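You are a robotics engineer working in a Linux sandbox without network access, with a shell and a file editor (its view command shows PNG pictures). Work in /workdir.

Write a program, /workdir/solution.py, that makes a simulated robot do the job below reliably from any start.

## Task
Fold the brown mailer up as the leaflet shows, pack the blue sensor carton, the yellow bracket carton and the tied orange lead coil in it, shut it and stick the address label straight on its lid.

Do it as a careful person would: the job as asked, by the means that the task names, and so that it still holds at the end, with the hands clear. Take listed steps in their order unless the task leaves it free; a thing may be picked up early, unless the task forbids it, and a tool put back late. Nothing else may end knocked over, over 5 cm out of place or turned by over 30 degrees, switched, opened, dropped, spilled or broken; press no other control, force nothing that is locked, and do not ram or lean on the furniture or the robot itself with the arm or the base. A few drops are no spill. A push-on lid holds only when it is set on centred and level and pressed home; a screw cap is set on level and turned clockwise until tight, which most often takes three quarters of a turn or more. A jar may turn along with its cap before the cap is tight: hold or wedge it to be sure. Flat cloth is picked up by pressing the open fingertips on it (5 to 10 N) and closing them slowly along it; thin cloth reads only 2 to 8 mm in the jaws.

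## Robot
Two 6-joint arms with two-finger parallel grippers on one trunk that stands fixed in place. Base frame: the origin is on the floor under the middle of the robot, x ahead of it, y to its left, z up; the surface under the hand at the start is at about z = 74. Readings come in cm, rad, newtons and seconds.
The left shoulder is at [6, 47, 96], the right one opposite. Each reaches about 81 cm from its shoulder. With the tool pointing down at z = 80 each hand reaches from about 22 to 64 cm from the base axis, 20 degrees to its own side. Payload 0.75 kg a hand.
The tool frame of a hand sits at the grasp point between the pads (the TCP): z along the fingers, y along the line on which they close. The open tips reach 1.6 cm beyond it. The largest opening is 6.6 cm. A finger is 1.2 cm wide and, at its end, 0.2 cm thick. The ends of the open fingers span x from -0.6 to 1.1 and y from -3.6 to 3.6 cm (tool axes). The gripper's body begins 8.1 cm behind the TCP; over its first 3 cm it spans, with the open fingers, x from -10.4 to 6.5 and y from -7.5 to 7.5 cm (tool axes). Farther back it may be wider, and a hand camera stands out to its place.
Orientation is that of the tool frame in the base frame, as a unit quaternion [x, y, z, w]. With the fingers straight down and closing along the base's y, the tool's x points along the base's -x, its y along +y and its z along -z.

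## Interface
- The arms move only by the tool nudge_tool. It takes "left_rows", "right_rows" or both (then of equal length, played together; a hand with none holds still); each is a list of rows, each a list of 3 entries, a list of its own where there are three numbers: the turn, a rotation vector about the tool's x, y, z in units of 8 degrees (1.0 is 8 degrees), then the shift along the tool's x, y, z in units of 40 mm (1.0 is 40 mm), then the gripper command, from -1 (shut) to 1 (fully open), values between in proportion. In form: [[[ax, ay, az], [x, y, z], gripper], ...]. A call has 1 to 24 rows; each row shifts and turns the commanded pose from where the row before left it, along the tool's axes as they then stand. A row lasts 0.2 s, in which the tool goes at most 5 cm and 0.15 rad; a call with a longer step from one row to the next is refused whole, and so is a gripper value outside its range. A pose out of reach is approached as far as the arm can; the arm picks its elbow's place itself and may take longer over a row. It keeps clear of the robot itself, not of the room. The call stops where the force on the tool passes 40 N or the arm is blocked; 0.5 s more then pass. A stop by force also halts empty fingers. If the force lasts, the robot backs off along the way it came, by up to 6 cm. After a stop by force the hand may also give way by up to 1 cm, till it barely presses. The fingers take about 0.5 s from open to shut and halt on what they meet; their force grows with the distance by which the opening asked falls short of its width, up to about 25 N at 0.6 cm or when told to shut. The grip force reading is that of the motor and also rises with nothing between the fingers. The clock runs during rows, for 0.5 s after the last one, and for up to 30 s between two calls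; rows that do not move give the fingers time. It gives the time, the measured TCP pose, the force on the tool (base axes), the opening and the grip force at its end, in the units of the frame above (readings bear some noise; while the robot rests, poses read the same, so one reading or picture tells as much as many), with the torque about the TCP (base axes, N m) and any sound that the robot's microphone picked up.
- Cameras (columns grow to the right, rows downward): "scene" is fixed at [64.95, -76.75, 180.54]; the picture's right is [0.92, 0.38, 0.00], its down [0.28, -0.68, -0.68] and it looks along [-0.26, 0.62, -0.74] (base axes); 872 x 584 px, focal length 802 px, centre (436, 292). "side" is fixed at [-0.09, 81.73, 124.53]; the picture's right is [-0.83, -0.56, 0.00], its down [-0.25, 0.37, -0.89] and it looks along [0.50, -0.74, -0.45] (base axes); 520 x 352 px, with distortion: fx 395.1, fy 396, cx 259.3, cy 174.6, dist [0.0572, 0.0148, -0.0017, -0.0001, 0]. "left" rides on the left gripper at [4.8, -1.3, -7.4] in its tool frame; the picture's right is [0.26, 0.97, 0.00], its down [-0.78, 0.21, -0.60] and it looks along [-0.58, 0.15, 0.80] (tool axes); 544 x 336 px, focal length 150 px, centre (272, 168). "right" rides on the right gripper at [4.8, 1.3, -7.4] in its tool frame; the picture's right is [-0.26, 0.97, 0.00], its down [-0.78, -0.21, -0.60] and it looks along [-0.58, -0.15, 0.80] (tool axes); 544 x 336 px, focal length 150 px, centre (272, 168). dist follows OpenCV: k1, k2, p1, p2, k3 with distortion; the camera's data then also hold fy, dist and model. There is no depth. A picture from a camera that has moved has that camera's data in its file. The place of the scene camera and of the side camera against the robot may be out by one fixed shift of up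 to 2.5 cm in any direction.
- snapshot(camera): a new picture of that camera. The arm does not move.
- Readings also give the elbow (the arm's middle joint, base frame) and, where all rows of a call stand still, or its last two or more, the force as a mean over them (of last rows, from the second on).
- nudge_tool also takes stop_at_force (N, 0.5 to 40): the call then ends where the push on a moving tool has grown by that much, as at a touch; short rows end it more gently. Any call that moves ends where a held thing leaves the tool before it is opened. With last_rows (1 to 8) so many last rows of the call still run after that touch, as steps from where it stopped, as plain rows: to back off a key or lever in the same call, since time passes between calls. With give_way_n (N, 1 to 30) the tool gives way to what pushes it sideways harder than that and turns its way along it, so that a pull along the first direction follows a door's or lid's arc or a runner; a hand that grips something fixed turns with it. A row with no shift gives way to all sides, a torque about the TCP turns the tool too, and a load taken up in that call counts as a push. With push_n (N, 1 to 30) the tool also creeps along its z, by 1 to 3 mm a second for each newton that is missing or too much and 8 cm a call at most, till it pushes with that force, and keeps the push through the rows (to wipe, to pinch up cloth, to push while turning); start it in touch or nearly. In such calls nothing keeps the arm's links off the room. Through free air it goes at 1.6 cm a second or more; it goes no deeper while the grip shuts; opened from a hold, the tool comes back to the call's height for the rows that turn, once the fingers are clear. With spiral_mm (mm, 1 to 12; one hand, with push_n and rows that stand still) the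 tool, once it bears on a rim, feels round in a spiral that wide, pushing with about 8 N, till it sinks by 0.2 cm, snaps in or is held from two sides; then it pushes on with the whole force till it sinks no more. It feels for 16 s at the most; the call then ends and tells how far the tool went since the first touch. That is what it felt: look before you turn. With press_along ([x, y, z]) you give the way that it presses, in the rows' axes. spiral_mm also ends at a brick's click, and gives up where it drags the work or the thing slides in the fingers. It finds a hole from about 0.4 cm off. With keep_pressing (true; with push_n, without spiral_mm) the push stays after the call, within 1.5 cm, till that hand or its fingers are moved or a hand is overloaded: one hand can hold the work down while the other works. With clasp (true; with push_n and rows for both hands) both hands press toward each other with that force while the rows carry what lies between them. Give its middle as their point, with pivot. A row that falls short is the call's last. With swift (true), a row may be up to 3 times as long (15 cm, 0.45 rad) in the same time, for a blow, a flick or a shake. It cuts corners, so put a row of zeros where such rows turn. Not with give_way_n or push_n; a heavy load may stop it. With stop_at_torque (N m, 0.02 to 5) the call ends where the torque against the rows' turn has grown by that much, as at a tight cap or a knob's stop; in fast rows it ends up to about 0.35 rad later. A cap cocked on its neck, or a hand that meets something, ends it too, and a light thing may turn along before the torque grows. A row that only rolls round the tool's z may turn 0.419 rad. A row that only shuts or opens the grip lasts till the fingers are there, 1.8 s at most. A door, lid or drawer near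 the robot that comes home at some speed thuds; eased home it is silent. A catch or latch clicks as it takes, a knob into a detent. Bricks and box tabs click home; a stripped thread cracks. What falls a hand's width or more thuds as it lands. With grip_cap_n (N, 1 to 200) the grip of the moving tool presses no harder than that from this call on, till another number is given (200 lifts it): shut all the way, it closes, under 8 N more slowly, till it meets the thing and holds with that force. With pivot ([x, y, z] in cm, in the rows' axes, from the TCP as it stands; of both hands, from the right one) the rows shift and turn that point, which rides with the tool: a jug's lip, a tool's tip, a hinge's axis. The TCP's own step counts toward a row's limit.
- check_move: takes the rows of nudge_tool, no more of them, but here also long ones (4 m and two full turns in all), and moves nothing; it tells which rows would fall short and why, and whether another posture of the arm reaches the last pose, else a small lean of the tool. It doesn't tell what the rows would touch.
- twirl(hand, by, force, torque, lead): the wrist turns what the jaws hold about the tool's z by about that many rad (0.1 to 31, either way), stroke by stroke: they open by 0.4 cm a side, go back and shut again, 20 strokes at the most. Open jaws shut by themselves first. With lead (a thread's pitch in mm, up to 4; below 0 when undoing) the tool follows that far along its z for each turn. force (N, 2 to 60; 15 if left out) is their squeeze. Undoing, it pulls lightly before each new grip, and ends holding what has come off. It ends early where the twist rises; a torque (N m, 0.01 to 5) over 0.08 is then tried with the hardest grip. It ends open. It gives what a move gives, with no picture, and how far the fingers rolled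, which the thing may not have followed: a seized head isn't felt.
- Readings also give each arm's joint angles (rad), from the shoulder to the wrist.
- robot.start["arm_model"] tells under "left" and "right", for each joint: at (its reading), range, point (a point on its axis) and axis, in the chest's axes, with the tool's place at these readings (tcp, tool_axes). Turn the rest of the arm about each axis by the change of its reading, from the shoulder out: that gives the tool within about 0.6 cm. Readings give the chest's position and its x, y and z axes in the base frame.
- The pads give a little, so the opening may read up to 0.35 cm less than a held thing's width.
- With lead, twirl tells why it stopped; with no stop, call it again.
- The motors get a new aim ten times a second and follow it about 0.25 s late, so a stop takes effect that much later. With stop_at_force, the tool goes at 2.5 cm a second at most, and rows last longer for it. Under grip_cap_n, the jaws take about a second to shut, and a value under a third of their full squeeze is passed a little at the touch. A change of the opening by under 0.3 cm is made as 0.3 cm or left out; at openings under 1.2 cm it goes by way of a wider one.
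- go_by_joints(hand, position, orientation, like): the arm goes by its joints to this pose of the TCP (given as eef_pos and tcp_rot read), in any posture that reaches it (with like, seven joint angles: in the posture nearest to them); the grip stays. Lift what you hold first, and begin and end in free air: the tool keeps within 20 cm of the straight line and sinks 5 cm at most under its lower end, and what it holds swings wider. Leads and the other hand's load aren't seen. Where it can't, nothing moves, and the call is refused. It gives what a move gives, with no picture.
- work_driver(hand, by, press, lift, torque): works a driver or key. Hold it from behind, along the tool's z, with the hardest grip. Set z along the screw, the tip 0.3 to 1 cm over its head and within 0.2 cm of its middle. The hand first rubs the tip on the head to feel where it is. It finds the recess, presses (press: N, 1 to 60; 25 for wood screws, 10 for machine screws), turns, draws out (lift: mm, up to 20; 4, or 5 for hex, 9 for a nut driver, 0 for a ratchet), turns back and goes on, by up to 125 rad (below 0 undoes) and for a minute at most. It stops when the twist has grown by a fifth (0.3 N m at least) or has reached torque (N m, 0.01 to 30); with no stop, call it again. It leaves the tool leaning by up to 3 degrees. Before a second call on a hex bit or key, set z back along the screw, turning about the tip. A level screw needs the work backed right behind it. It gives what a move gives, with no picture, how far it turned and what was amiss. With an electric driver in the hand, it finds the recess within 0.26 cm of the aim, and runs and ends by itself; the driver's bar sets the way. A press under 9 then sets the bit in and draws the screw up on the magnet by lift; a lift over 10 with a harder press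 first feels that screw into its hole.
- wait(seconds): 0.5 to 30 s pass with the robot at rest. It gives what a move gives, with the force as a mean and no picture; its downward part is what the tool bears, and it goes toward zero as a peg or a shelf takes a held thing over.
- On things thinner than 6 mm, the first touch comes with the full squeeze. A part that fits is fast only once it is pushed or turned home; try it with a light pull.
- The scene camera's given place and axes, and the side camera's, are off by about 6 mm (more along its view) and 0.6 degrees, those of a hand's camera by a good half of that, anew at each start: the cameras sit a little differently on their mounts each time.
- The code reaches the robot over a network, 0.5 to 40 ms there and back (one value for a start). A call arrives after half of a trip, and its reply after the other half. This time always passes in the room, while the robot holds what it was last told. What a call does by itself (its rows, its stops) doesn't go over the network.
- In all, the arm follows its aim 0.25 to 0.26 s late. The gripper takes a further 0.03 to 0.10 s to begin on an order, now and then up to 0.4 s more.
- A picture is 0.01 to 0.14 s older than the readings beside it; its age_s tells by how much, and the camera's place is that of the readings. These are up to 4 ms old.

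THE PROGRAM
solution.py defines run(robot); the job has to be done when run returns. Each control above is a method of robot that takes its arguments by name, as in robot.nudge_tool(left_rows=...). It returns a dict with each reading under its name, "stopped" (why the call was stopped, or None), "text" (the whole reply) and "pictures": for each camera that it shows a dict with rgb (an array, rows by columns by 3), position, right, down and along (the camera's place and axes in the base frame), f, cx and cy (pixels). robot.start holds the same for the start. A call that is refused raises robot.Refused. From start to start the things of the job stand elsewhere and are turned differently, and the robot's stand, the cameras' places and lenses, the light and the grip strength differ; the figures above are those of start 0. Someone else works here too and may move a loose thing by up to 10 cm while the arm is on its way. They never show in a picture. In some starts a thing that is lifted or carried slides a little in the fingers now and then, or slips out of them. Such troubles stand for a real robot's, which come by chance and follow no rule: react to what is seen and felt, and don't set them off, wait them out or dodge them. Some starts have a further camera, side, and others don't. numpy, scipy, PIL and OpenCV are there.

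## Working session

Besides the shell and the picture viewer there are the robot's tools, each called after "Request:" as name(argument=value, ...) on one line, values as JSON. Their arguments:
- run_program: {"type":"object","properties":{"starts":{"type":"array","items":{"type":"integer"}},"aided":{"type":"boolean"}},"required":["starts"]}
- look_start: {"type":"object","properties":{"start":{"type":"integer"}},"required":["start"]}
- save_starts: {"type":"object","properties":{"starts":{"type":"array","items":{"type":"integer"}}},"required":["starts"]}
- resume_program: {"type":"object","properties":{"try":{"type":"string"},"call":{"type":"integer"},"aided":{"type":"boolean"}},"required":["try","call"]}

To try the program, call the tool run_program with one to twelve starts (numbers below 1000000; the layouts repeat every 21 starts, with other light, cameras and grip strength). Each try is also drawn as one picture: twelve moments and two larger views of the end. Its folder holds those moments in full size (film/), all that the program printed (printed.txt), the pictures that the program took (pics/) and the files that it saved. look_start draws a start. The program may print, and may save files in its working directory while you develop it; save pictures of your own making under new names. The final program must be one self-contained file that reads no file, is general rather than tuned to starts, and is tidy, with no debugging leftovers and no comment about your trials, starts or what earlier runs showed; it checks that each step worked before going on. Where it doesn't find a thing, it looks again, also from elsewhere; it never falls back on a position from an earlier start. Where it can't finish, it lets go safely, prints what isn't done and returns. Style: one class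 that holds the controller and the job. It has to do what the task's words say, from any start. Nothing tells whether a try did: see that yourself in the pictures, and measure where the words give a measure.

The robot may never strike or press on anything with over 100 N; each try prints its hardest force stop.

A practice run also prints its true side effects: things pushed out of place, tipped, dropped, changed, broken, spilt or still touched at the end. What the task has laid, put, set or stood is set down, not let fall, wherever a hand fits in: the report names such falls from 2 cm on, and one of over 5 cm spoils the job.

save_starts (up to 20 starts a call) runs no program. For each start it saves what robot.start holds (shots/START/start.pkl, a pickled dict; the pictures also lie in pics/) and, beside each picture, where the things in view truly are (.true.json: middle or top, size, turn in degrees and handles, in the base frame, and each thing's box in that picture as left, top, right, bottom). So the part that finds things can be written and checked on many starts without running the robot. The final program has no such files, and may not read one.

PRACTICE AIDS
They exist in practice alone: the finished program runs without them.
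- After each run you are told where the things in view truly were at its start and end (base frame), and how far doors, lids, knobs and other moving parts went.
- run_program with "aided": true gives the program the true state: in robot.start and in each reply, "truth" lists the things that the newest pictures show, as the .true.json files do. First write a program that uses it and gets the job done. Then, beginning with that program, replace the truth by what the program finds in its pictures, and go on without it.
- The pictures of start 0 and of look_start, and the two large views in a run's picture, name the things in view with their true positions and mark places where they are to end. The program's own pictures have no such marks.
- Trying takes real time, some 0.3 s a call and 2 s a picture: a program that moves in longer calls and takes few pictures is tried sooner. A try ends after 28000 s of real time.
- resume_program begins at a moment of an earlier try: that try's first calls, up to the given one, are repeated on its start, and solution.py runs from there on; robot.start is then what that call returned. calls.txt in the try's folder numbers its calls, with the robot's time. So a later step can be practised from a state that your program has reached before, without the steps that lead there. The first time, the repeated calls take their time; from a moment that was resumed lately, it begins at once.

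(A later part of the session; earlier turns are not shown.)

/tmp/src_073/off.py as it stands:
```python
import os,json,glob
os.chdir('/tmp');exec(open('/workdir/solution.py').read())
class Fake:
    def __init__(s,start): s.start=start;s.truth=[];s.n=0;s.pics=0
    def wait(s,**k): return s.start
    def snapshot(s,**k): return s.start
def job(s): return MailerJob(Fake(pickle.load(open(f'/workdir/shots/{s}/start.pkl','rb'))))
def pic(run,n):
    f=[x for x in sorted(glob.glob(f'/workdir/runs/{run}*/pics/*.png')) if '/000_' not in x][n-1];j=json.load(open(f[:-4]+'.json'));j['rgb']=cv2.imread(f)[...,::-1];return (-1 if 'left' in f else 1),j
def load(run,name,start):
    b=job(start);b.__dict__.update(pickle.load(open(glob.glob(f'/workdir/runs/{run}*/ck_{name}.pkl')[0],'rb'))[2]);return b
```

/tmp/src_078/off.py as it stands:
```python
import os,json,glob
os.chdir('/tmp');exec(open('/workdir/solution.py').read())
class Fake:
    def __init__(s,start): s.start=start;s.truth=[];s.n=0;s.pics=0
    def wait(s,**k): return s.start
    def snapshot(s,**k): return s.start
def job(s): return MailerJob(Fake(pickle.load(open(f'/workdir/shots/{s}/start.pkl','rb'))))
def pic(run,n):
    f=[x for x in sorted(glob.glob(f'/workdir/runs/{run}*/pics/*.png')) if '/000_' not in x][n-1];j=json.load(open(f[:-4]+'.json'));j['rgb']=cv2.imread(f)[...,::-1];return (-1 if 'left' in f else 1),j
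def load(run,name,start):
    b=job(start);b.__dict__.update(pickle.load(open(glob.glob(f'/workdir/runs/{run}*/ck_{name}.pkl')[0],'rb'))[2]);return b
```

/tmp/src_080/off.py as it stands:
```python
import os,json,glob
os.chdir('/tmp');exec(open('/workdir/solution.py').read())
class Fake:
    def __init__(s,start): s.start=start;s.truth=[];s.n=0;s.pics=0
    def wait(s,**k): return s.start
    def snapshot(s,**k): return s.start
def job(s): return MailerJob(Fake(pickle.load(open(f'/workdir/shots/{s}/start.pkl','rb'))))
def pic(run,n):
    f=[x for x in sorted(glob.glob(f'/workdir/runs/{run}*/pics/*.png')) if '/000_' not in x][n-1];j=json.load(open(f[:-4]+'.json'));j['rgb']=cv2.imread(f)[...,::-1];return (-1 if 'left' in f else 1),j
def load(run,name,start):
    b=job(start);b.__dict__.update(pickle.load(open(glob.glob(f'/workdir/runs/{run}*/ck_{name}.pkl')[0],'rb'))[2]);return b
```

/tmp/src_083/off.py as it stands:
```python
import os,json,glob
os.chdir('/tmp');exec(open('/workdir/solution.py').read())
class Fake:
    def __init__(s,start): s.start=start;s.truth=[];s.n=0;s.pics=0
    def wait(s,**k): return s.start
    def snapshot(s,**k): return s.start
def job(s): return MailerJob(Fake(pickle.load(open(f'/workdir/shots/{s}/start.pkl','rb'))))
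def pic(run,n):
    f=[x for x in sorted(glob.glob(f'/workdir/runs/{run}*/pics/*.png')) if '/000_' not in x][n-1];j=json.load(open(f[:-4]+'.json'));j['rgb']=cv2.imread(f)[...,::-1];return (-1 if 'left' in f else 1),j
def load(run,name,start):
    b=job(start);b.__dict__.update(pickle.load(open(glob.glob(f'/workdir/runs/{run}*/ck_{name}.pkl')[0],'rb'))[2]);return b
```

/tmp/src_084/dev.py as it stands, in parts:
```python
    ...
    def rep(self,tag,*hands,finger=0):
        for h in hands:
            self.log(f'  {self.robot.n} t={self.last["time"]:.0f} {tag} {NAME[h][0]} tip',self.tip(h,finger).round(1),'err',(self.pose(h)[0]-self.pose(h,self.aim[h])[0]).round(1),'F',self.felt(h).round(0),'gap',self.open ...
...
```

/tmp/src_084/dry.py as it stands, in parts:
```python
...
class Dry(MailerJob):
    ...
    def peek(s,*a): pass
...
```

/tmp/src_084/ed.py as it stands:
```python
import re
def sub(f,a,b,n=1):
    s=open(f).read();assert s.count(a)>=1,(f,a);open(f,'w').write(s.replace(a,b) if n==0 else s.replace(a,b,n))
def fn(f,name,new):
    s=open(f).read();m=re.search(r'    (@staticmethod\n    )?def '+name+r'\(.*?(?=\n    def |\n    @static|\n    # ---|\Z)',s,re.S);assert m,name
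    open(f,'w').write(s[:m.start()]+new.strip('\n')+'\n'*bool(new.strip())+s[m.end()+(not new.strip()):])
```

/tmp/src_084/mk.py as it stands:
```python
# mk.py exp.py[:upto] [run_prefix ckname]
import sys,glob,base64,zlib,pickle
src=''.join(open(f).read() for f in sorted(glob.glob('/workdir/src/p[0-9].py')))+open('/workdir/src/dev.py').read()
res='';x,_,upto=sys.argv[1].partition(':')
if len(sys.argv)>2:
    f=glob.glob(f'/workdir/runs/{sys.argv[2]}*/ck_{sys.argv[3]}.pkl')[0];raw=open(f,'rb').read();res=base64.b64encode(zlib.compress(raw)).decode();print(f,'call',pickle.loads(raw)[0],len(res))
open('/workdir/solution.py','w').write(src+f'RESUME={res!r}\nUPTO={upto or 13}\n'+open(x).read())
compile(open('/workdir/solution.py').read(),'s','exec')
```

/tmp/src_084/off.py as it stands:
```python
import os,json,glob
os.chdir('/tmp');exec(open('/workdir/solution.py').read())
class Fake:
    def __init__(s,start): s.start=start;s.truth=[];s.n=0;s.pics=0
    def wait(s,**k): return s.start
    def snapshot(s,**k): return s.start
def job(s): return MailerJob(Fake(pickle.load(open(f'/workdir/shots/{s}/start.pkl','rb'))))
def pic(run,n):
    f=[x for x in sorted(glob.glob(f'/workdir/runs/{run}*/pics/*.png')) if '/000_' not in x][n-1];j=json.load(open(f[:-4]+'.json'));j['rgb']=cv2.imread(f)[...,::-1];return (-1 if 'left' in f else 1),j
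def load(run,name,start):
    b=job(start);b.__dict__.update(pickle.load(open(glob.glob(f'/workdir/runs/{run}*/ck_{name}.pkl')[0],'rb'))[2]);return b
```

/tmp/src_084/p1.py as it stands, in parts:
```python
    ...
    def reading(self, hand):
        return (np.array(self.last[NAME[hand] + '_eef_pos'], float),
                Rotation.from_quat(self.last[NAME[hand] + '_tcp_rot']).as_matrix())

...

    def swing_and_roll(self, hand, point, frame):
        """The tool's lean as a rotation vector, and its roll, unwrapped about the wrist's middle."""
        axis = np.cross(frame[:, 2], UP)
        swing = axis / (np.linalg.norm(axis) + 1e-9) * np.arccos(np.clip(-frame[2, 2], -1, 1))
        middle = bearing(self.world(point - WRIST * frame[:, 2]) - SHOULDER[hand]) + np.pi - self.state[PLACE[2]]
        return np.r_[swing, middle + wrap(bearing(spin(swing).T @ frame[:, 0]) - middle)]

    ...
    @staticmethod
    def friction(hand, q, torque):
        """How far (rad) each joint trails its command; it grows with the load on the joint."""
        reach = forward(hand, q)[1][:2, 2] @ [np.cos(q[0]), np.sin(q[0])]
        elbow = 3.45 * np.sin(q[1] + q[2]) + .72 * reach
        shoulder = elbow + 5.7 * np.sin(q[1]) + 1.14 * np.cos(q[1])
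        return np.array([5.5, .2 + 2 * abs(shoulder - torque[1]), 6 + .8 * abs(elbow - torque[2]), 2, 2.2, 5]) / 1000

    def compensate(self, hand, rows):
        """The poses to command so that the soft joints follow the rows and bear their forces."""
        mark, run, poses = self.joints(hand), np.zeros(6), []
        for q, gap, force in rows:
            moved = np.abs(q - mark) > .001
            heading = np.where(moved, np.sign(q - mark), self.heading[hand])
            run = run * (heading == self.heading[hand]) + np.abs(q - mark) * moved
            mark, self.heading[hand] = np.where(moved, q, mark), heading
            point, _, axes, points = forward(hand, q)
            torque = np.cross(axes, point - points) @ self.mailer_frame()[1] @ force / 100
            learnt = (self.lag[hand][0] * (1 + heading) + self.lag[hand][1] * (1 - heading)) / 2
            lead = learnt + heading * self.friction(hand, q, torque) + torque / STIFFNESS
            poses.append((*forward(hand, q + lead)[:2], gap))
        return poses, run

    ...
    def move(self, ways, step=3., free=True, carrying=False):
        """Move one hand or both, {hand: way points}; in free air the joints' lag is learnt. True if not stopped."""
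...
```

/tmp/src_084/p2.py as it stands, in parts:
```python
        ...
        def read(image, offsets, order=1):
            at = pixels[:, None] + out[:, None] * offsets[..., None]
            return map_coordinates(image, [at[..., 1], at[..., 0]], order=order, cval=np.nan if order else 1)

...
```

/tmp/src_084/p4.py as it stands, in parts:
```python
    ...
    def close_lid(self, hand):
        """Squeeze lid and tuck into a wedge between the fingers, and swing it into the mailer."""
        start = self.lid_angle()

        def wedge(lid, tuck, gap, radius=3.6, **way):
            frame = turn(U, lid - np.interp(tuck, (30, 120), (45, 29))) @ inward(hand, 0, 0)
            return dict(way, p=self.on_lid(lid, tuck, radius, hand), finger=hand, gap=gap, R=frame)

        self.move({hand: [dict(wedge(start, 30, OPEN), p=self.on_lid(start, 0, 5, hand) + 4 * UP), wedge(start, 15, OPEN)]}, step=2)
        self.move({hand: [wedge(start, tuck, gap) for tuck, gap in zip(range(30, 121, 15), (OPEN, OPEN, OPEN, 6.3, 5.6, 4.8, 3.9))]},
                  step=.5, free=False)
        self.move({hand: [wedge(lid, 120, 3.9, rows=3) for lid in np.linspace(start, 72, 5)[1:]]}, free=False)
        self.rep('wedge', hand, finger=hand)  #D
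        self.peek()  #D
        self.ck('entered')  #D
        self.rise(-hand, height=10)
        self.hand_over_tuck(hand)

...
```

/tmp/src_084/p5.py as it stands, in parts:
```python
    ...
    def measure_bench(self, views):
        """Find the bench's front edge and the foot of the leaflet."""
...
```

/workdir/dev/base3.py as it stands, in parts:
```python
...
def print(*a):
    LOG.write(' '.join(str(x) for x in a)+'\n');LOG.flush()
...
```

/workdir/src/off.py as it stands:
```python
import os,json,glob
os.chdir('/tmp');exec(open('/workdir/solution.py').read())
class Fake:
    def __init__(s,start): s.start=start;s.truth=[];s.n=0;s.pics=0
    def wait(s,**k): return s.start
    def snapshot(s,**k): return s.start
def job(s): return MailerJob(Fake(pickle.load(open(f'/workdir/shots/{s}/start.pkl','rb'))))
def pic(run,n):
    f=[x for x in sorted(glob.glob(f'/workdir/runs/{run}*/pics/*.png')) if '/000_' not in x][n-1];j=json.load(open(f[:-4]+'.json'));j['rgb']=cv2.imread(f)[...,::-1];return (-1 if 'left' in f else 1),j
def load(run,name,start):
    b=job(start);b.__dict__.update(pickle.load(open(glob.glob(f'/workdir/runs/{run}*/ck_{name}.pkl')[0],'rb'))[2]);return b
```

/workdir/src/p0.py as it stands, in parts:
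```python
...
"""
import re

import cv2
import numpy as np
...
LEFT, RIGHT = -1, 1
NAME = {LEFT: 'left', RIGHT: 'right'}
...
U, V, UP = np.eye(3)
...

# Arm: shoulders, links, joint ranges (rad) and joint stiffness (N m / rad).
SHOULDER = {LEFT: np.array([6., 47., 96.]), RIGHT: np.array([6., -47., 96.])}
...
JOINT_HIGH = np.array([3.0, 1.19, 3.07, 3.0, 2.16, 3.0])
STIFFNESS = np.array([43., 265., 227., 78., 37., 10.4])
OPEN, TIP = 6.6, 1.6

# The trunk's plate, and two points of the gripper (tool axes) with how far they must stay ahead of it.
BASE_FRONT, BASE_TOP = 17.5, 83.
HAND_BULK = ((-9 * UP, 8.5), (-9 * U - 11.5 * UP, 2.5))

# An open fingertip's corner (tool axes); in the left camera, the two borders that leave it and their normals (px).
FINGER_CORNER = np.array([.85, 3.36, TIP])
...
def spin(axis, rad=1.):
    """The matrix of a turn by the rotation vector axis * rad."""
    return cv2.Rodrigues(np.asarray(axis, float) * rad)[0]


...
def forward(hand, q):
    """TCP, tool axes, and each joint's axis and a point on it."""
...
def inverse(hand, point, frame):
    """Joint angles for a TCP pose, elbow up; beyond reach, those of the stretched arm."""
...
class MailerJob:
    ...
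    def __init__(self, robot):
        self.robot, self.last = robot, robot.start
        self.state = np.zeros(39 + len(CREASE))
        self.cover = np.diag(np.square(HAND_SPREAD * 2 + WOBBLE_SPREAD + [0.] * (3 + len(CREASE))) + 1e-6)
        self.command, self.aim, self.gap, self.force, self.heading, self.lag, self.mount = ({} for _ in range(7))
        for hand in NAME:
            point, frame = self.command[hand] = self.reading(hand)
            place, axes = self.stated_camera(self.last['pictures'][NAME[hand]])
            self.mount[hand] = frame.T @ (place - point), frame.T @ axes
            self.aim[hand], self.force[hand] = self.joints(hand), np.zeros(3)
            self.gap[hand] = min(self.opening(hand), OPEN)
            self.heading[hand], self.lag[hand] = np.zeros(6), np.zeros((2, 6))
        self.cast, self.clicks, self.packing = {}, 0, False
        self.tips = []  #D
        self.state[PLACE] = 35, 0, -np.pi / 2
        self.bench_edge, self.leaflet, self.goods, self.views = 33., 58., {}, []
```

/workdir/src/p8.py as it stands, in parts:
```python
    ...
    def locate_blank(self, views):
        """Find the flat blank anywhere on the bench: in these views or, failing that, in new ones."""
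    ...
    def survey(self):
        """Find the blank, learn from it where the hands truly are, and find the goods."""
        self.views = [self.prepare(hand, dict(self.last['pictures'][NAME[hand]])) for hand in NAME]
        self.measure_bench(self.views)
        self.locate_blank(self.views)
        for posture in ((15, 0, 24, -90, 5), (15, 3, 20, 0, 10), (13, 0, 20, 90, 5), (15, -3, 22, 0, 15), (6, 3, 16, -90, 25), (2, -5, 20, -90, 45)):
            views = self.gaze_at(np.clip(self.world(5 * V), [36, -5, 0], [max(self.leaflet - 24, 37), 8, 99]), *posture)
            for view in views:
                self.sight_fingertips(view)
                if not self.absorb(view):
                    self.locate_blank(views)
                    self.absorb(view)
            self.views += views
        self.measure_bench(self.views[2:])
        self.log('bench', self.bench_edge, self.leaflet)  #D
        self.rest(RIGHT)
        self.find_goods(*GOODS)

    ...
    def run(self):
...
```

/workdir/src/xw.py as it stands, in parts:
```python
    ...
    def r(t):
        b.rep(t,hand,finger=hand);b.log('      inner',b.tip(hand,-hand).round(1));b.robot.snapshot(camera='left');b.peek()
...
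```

```bash
cd /workdir; cat > /tmp/j3.py <<'EOF'
import sys,pickle,glob
exec(open('/workdir/src/off.py').read())
def recs(d):
    f=open(d+'/rec.pkl','rb');out=[]
    while 1:
        try: out.append(pickle.load(f))
        except EOFError: return out
rows=[]
for d in sorted(sum([glob.glob(f'/workdir/runs/{r}*') for r in sys.argv[1:]],[])):
    cmd={};head={h:np.zeros(6) for h in NAME};run={h:np.zeros(6) for h in NAME};prev={}
    for n,name,kw,out in recs(d):
        if name=='go_by_joints':
            h=LEFT if kw['hand']=='left' else RIGHT;cmd[h]=np.array(kw['position']),Rotation.from_quat(kw['orientation']).as_matrix();prev[h]=inverse(h,*cmd[h]);continue
        if name!='nudge_tool': continue
        if out['stopped'] or any('reach' in k for k in out): break
        for h in NAME:
            k=NAME[h]+'_rows'
            if k not in kw: continue
            p,R=cmd[h]
            for tw,sh,g in kw[k]:
                p=p+R@np.array(sh)*4;R=R@spin(np.radians(np.array(tw)*8));qc=inverse(h,p,R)
                dq=qc-prev[h];mv=np.abs(dq)>1e-4;s=np.where(mv,np.sign(dq),head[h]);run[h]=run[h]*(s==head[h])+np.abs(dq);head[h]=s;prev[h]=qc
            cmd[h]=p,R
            rd=np.array(out[NAME[h]+'_eef_pos']),Rotation.from_quat(out[NAME[h]+'_tcp_rot']).as_matrix()
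            q=inverse(h,*rd);z=(rd[0]+rd[1][:,2]*TIP)[2]
            rows.append((d[-3:],h,q,qc-q,head[h].copy(),run[h].copy(),z,np.abs(dq),len(kw[k])))
pickle.dump(rows,open('/tmp/jrows.pkl','wb'))
def tau(h,q):
    reach = forward(h, q)[1][:2, 2] @ [np.cos(q[0]), np.sin(q[0])]
    elbow = 3.45 * np.sin(q[1] + q[2]) + .72 * reach
    R=forward(h,q);ax=R[2];lever=np.cross(R[1][:,2],-UP)
    return np.array([0,elbow + 5.7 * np.sin(q[1]) + 1.14 * np.cos(q[1]),elbow,.72*ax[3]@lever,.72*ax[4]@lever,ax[5]@np.cross(R[1][:,0],-UP)])
for j in range(6):
  for h in NAME:
    S=[r for r in rows if r[1]==h and r[6]>76.5 and r[5][j]>.05 and r[8]<24]
    A=np.array([[1,tau(h,r[2])[j],r[4][j],r[4][j]*abs(tau(h,r[2])[j]),r[4][j]*r[7][j]*10] for r in S]);y=np.array([r[3][j] for r in S])*1000
    c=np.linalg.lstsq(A,y,rcond=1e-6)[0];print(j,h,len(S),c.round(2),'rms',(y-A@c).std().round(1),'tau',A[:,1].min().round(1),A[:,1].max().round(1))
EOF
python3 /tmp/j3.py 089
```

```text
0 -1 65 [-0.06  0.    4.53  0.    2.13] rms 2.8 tau 0.0 0.0
0 1 39 [ 0.18  0.    5.32  0.   -1.61] rms 2.4 tau 0.0 0.0
1 -1 95 [ 0.13 -2.92  6.14  0.79  2.5 ] rms 3.3 tau 3.4 9.1
1 1 44 [-1.93 -2.75  2.36  1.6   1.02] rms 2.6 tau 4.3 8.2
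2 -1 71 [ 3.92 -4.07  2.35  2.4   0.58] rms 4.8 tau 1.7 3.6
2 1 36 [-4.74 -1.5   0.67  2.57  2.92] rms 4.6 tau 2.7 3.5
3 -1 73 [ 0.19 -8.34  2.55  1.64  3.87] rms 5.0 tau -0.2 0.4
3 1 38 [ 2.81  5.91  1.88 -2.47  5.87] rms 3.1 tau -0.3 -0.0
4 -1 72 [ -1.41 -14.5    2.4    2.86   2.3 ] rms 4.6 tau -0.2 0.2
4 1 39 [  2.05  -5.26   5.   -14.38   0.37] rms 3.5 tau -0.1 0.2
5 -1 85 [-1.24 -0.66  6.46 -4.84  3.13] rms 7.2 tau -0.2 0.7
5 1 42 [-0.37 -2.42  4.45  0.33  3.03] rms 4.7 tau -0.7 0.2
```

```bash
cp -r /workdir/src /tmp/src_089; cd /workdir/src; grep -n "friction" p*.py dry.py t*.py; cat > /tmp/e1.py <<'EOF'
exec(open('/workdir/src/ed.py').read())
sub('p0.py','''# Arm: shoulders, links, joint ranges (rad) and joint stiffness (N m / rad).''','''# Arm: shoulders, links and joint ranges (rad).''')
sub('p0.py','''STIFFNESS = np.array([43., 265., 227., 78., 37., 10.4])
OPEN, TIP = 6.6, 1.6
''','''OPEN, TIP = 6.6, 1.6

# Per joint: its stiffness (N m / rad), the weight on the end of its link, and how far friction makes it trail, unloaded
# (rad) and for its load (rad / N m). SAG is the share of the weight to which the joints give way.
STIFFNESS, LINK_LOAD, SAG = np.array([43., 265., 227., 78., 37., 10.4]), np.array([0, 19, 11.5, 0, 0, 3.6]), .7
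FRICTION, LOAD_FRICTION = np.array([[5.5, .2, 6, 2, 2.2, 5], [0, 2, .8, 0, 0, 0]]) / 1000
''')
fn('p1.py','friction','')
sub('p1.py','''            learnt = (self.lag''','''            links = np.diff([*points, point], axis=0) * LINK_LOAD[:, None]
            weight = np.cross(np.cumsum(links[::-1], 0)[::-1], axes)[:, 2] / 100
            learnt = (self.lag''')
sub('p1.py','''heading * self.friction(hand, q, torque) + torque / STIFFNESS''','''heading * (FRICTION + LOAD_FRICTION * np.abs(weight - torque)) + (torque - SAG * weight) / STIFFNESS''')
sub('p1.py','''so that the soft joints follow the rows and bear their forces.''','''so that the soft joints follow the rows, and bear their own weight and the rows' forces.''')
sub('p1.py','''    def swing_and_roll(''','''    def take_over(self, hand):
        """Command a hand to the pose that it reads: rows are steps from the commanded pose, which is then known."""
        self.command[hand], name = self.reading(hand), NAME[hand]
        self.last = self.robot.go_by_joints(hand=name, position=list(self.last[name + '_eef_pos']),
                                            orientation=list(self.last[name + '_tcp_rot']), like=list(self.last[name + '_joint angles']))

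    def swing_and_roll(''')
sub('p8.py','''        self.measure_bench(self.views)
        self.locate_blank(self.views)
''','''        for hand in NAME:
            self.take_over(hand)
        self.measure_bench(self.views)
        self.locate_blank(self.views)
''')
sub('p4.py','''                  step=.5, free=False)
        self.move({hand: [wedge(lid, 120''','''                  step=.5, free=False)
        self.rep('formed', hand, finger=hand)  #D
        self.peek('formed')  #D
        self.move({hand: [wedge(lid, 120''')
EOF
python3 /tmp/e1.py; sed -n '/def settle/,/def swing/p;/def compensate/,/def play/p' p1.py; cat dry.py | head -70
```

```text
p1.py:95:    def friction(hand, q, torque):
p1.py:113:            lead = learnt + heading * self.friction(hand, q, torque) + torque / STIFFNESS
p3.py:50:        """Raise a flat flap by its free edge: push toward its crease and carry the edge up by friction."""
p3.py:249:        """Push the squeezed inner wall outward, against the other hand's hold, and draw it down by friction."""
    def settle(self, hand):
        """Plan on from where the hand is, not from where it was sent."""
        self.aim[hand] = self.joints(hand)

    def take_over(self, hand):
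        """Command a hand to the pose that it reads: rows are steps from the commanded pose, which is then known."""
        self.command[hand], name = self.reading(hand), NAME[hand]
        self.last = self.robot.go_by_joints(hand=name, position=list(self.last[name + '_eef_pos']),
                                            orientation=list(self.last[name + '_tcp_rot']), like=list(self.last[name + '_joint angles']))

    def swing_and_roll(self, hand, point, frame):
    def compensate(self, hand, rows):
        """The poses to command so that the soft joints follow the rows, and bear their own weight and the rows' forces."""
        mark, run, poses = self.joints(hand), np.zeros(6), []
        for q, gap, force in rows:
            moved = np.abs(q - mark) > .001
            heading = np.where(moved, np.sign(q - mark), self.heading[hand])
            run = run * (heading == self.heading[hand]) + np.abs(q - mark) * moved
            mark, self.heading[hand] = np.where(moved, q, mark), heading
            point, _, axes, points = forward(hand, q)
            torque = np.cross(axes, point - points) @ self.mailer_frame()[1] @ force / 100
            links = np.diff([*points, point], axis=0) * LINK_LOAD[:, None]
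            weight = np.cross(np.cumsum(links[::-1], 0)[::-1], axes)[:, 2] / 100
            learnt = (self.lag[hand][0] * (1 + heading) + self.lag[hand][1] * (1 - heading)) / 2
            lead = learnt + heading * (FRICTION + LOAD_FRICTION * np.abs(weight - torque)) + (torque - SAG * weight) / STIFFNESS
            poses.append((*forward(hand, q + lead)[:2], gap))
        return poses, run

    def play(self, poses, carrying=False):
exec(open('/workdir/src/off.py').read())
import sys
from scipy.spatial import cKDTree
def box(x,y,s): 
    g=[np.linspace(a,b,int((b-a)/.8)+2) for a,b in(x,y,s)];P=np.array(np.meshgrid(*g)).reshape(3,-1).T;P[:,2]=1.6-P[:,2];return P
def hull(h,g):
    H=dict(rail=box((-2.2,3),(-7.5,7.5),(8.8,11.3)),cam=box((3,6.3),(h*1.3-2,h*1.3+2),(8.5,12.5)),d405=np.vstack([box((-11.5,-6.5),(-2.3,2.3),(11.2,15.5)),box((-6.5,-2),(-1.5,1.5),(11.2,14))]),wrist=box((-3,3),(-3,3),(11.3,24)))
    H['finger']=np.vstack([box((-.3-.33*t,.85+.26*t),(g/2+.087*t,g/2+.2+.49*t),(s,s+.01))*[1,k,1] for k in(-1,1) for s in np.arange(0,8.8,.7) for t in[min(s,6.7)]])
    return H
class Dry(MailerJob):
    skip=()
    def log(s,*a):
        if str(a[0])=='SWEPT': s.out.append('SWEPT:'+sys._getframe(3).f_code.co_name+str(np.degrees(a[3]).round())+str(np.degrees(s.solve(a[1],a[2]['p']-TIP*a[2].get('R',s.pose(a[1],a[3])[1])[:,2],a[2].get('R',s.pose(a[1],a[3])[1]))).round()))
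        if str(a[0])=='unreachable': print(a[0],a[1],a[2].get('p'),a[3],np.degrees(a[4]).round())
    def peek(s,*a): pass
    def ck(s,n): pass
    def true_state(s): return dict(centre=[0,0],yaw=0,tilt=0),{}
    def look(s,*h): return len(h)
    def joints(s,h): return s.aim[h] if h in s.aim else MailerJob.joints(s,h)
    def opening(s,h): return max(s.gap.get(h,6.6),.18)
    def land(s,h,p,finger=0): s.go(h,p,finger=finger)
    def cloud(s,h,q,g):
        p,R=s.pose(h,q);return {k:s.world(p+v@R.T) for k,v in hull(h,g).items()}
    def move(s,ways,step=3.,free=True,**o):
        T={h:s.trace(h,w if isinstance(w,list) else [w],step) for h,w in ways.items()};N=max(map(len,T.values()));worst={}
        pts={}
        for n,(F,sh) in s.panels(s.state).items():
            O=np.array(PANELS[n][3],'f4');G=np.mgrid[O[:,0].min():O[:,0].max()+.01:.4,O[:,1].min():O[:,1].max()+.01:.4].reshape(2,-1).T
            G=G[[cv2.pointPolygonTest(O,(float(a),float(b)),False)>=0 for a,b in G]] if n not in CACHE else CACHE[n];CACHE[n]=G;pts[n]=cKDTree(G@F[:,:2].T+sh)
        def w(k,d): worst[k]=min(worst.get(k,9),d)
        for i in range(N):
            C={h:s.cloud(h,*(T[h][((i+1)*len(T[h])-1)//N][:2] if h in T else (s.aim[h],s.gap[h]))) for h in NAME}
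            for h in T:
                q=T[h][((i+1)*len(T[h])-1)//N][0];mg=np.minimum(q-JOINT_LOW,JOINT_HIGH-q);w((NAME[h][0],'limit%d'%(mg.argmin()+1)),mg.min()*5);other=cKDTree(np.vstack(list(C[-h].values())))
                for k,P in C[h].items():
                    w((NAME[h][0],k,'hand'),other.query(P,distance_upper_bound=3)[0].min()-.5)
                    w((NAME[h][0],k,'plate'),np.maximum(P[:,0]-17.6,P[:,2]-83.3).min())
                    w((NAME[h][0],k,'block'),np.maximum(P[:,1]+25,P[:,2]-81.8).min())
                    if k!='finger': w((NAME[h][0],k,'table'),P[:,2].min()-74.3)
                    for n,t in pts.items():
                        if k!='finger' or (free and n not in('floor',) and t.data[:,2].max()>75): w((NAME[h][0],k,s.short(n)),t.query(P,distance_upper_bound=3)[0].min()-.4)
        for h,t in T.items(): s.aim[h],s.gap[h],s.force[h]=t[-1]
        bad={' '.join(k):round(float(d),1) for k,d in worst.items() if d<.6}
        f=sys._getframe(1);names=[]
        while f and len(names)<3 and f.f_code.co_name!='<module>': names.append(f'{f.f_code.co_name}:{f.f_lineno}');f=f.f_back
        if bad and not names[0].startswith(('go','land','rise')): print('<'.join(names),bad)
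        return True
CACHE={}
def dry(x,y,**ang):
    b=Dry(Fake(pickle.load(open('/workdir/shots/20/start.pkl','rb'))));b.state[PLACE]=[x,y,-np.pi/2]
    for h in NAME: b.aim[h]=b.solve(h,np.array([h*20,0,16.]),inward(h,35))
    return b
```

```bash
cd /workdir/src; cat > /tmp/e1.py <<'EOF'
exec(open('/workdir/src/ed.py').read())
fn('p1.py','take_over','''
    def take_over(self, hand):
        """Command a hand to the pose that it reads: rows are steps from the commanded pose, which is then known."""
        self.command[hand] = self.reading(hand)
        place, turned, joints = (list(self.last[f'{NAME[hand]}_{key}']) for key in ('eef_pos', 'tcp_rot', 'joint angles'))
        with suppress(self.robot.Refused):
            self.last = self.robot.go_by_joints(hand=NAME[hand], position=place, orientation=turned, like=joints)
''')
sub('p0.py','import re\n','import re\nfrom contextlib import suppress\n')
EOF
python3 /tmp/e1.py; python3 mk.py xj.py; cat > /tmp/w.py <<'EOF'
exec(open('/workdir/src/off.py').read())
q=np.array([-1,.58,1.29,.14,1.22,.48]);point,_,axes,points=forward(-1,q)
links = np.diff([*points, point], axis=0) * LINK_LOAD[:, None]
print(np.cross(np.cumsum(links[::-1], 0)[::-1], axes)[:, 2] / 100)
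reach = forward(-1, q)[1][:2, 2] @ [np.cos(q[0]), np.sin(q[0])];elbow = 3.45 * np.sin(q[1] + q[2]) + .72 * reach
print(elbow + 5.7 * np.sin(q[1]) + 1.14 * np.cos(q[1]),elbow)
EOF
python3 /tmp/w.py; cat /workdir/S
```

```text
[ 0.    7.41  3.34 -0.09  0.03  0.  ]
7.413105798426118 3.335801937809126
#!/bin/bash
# summary of runs with prefix
for d in /workdir/runs/$1*; do echo "== $(basename $d) $(grep '^## ' $d/log.txt | tail -1) | $(grep -E '^end|^DONE' $d/log.txt | tr '\n' ' ') BAD=$(grep -c BAD $d/log.txt) stops=$(grep -c '!!!' $d/log.txt)"; grep -E '^EXC' $d/log.txt | sed -E 's/File "solution.py", line ([0-9]+), in /\1:/g' | cut -c1-260; done
```

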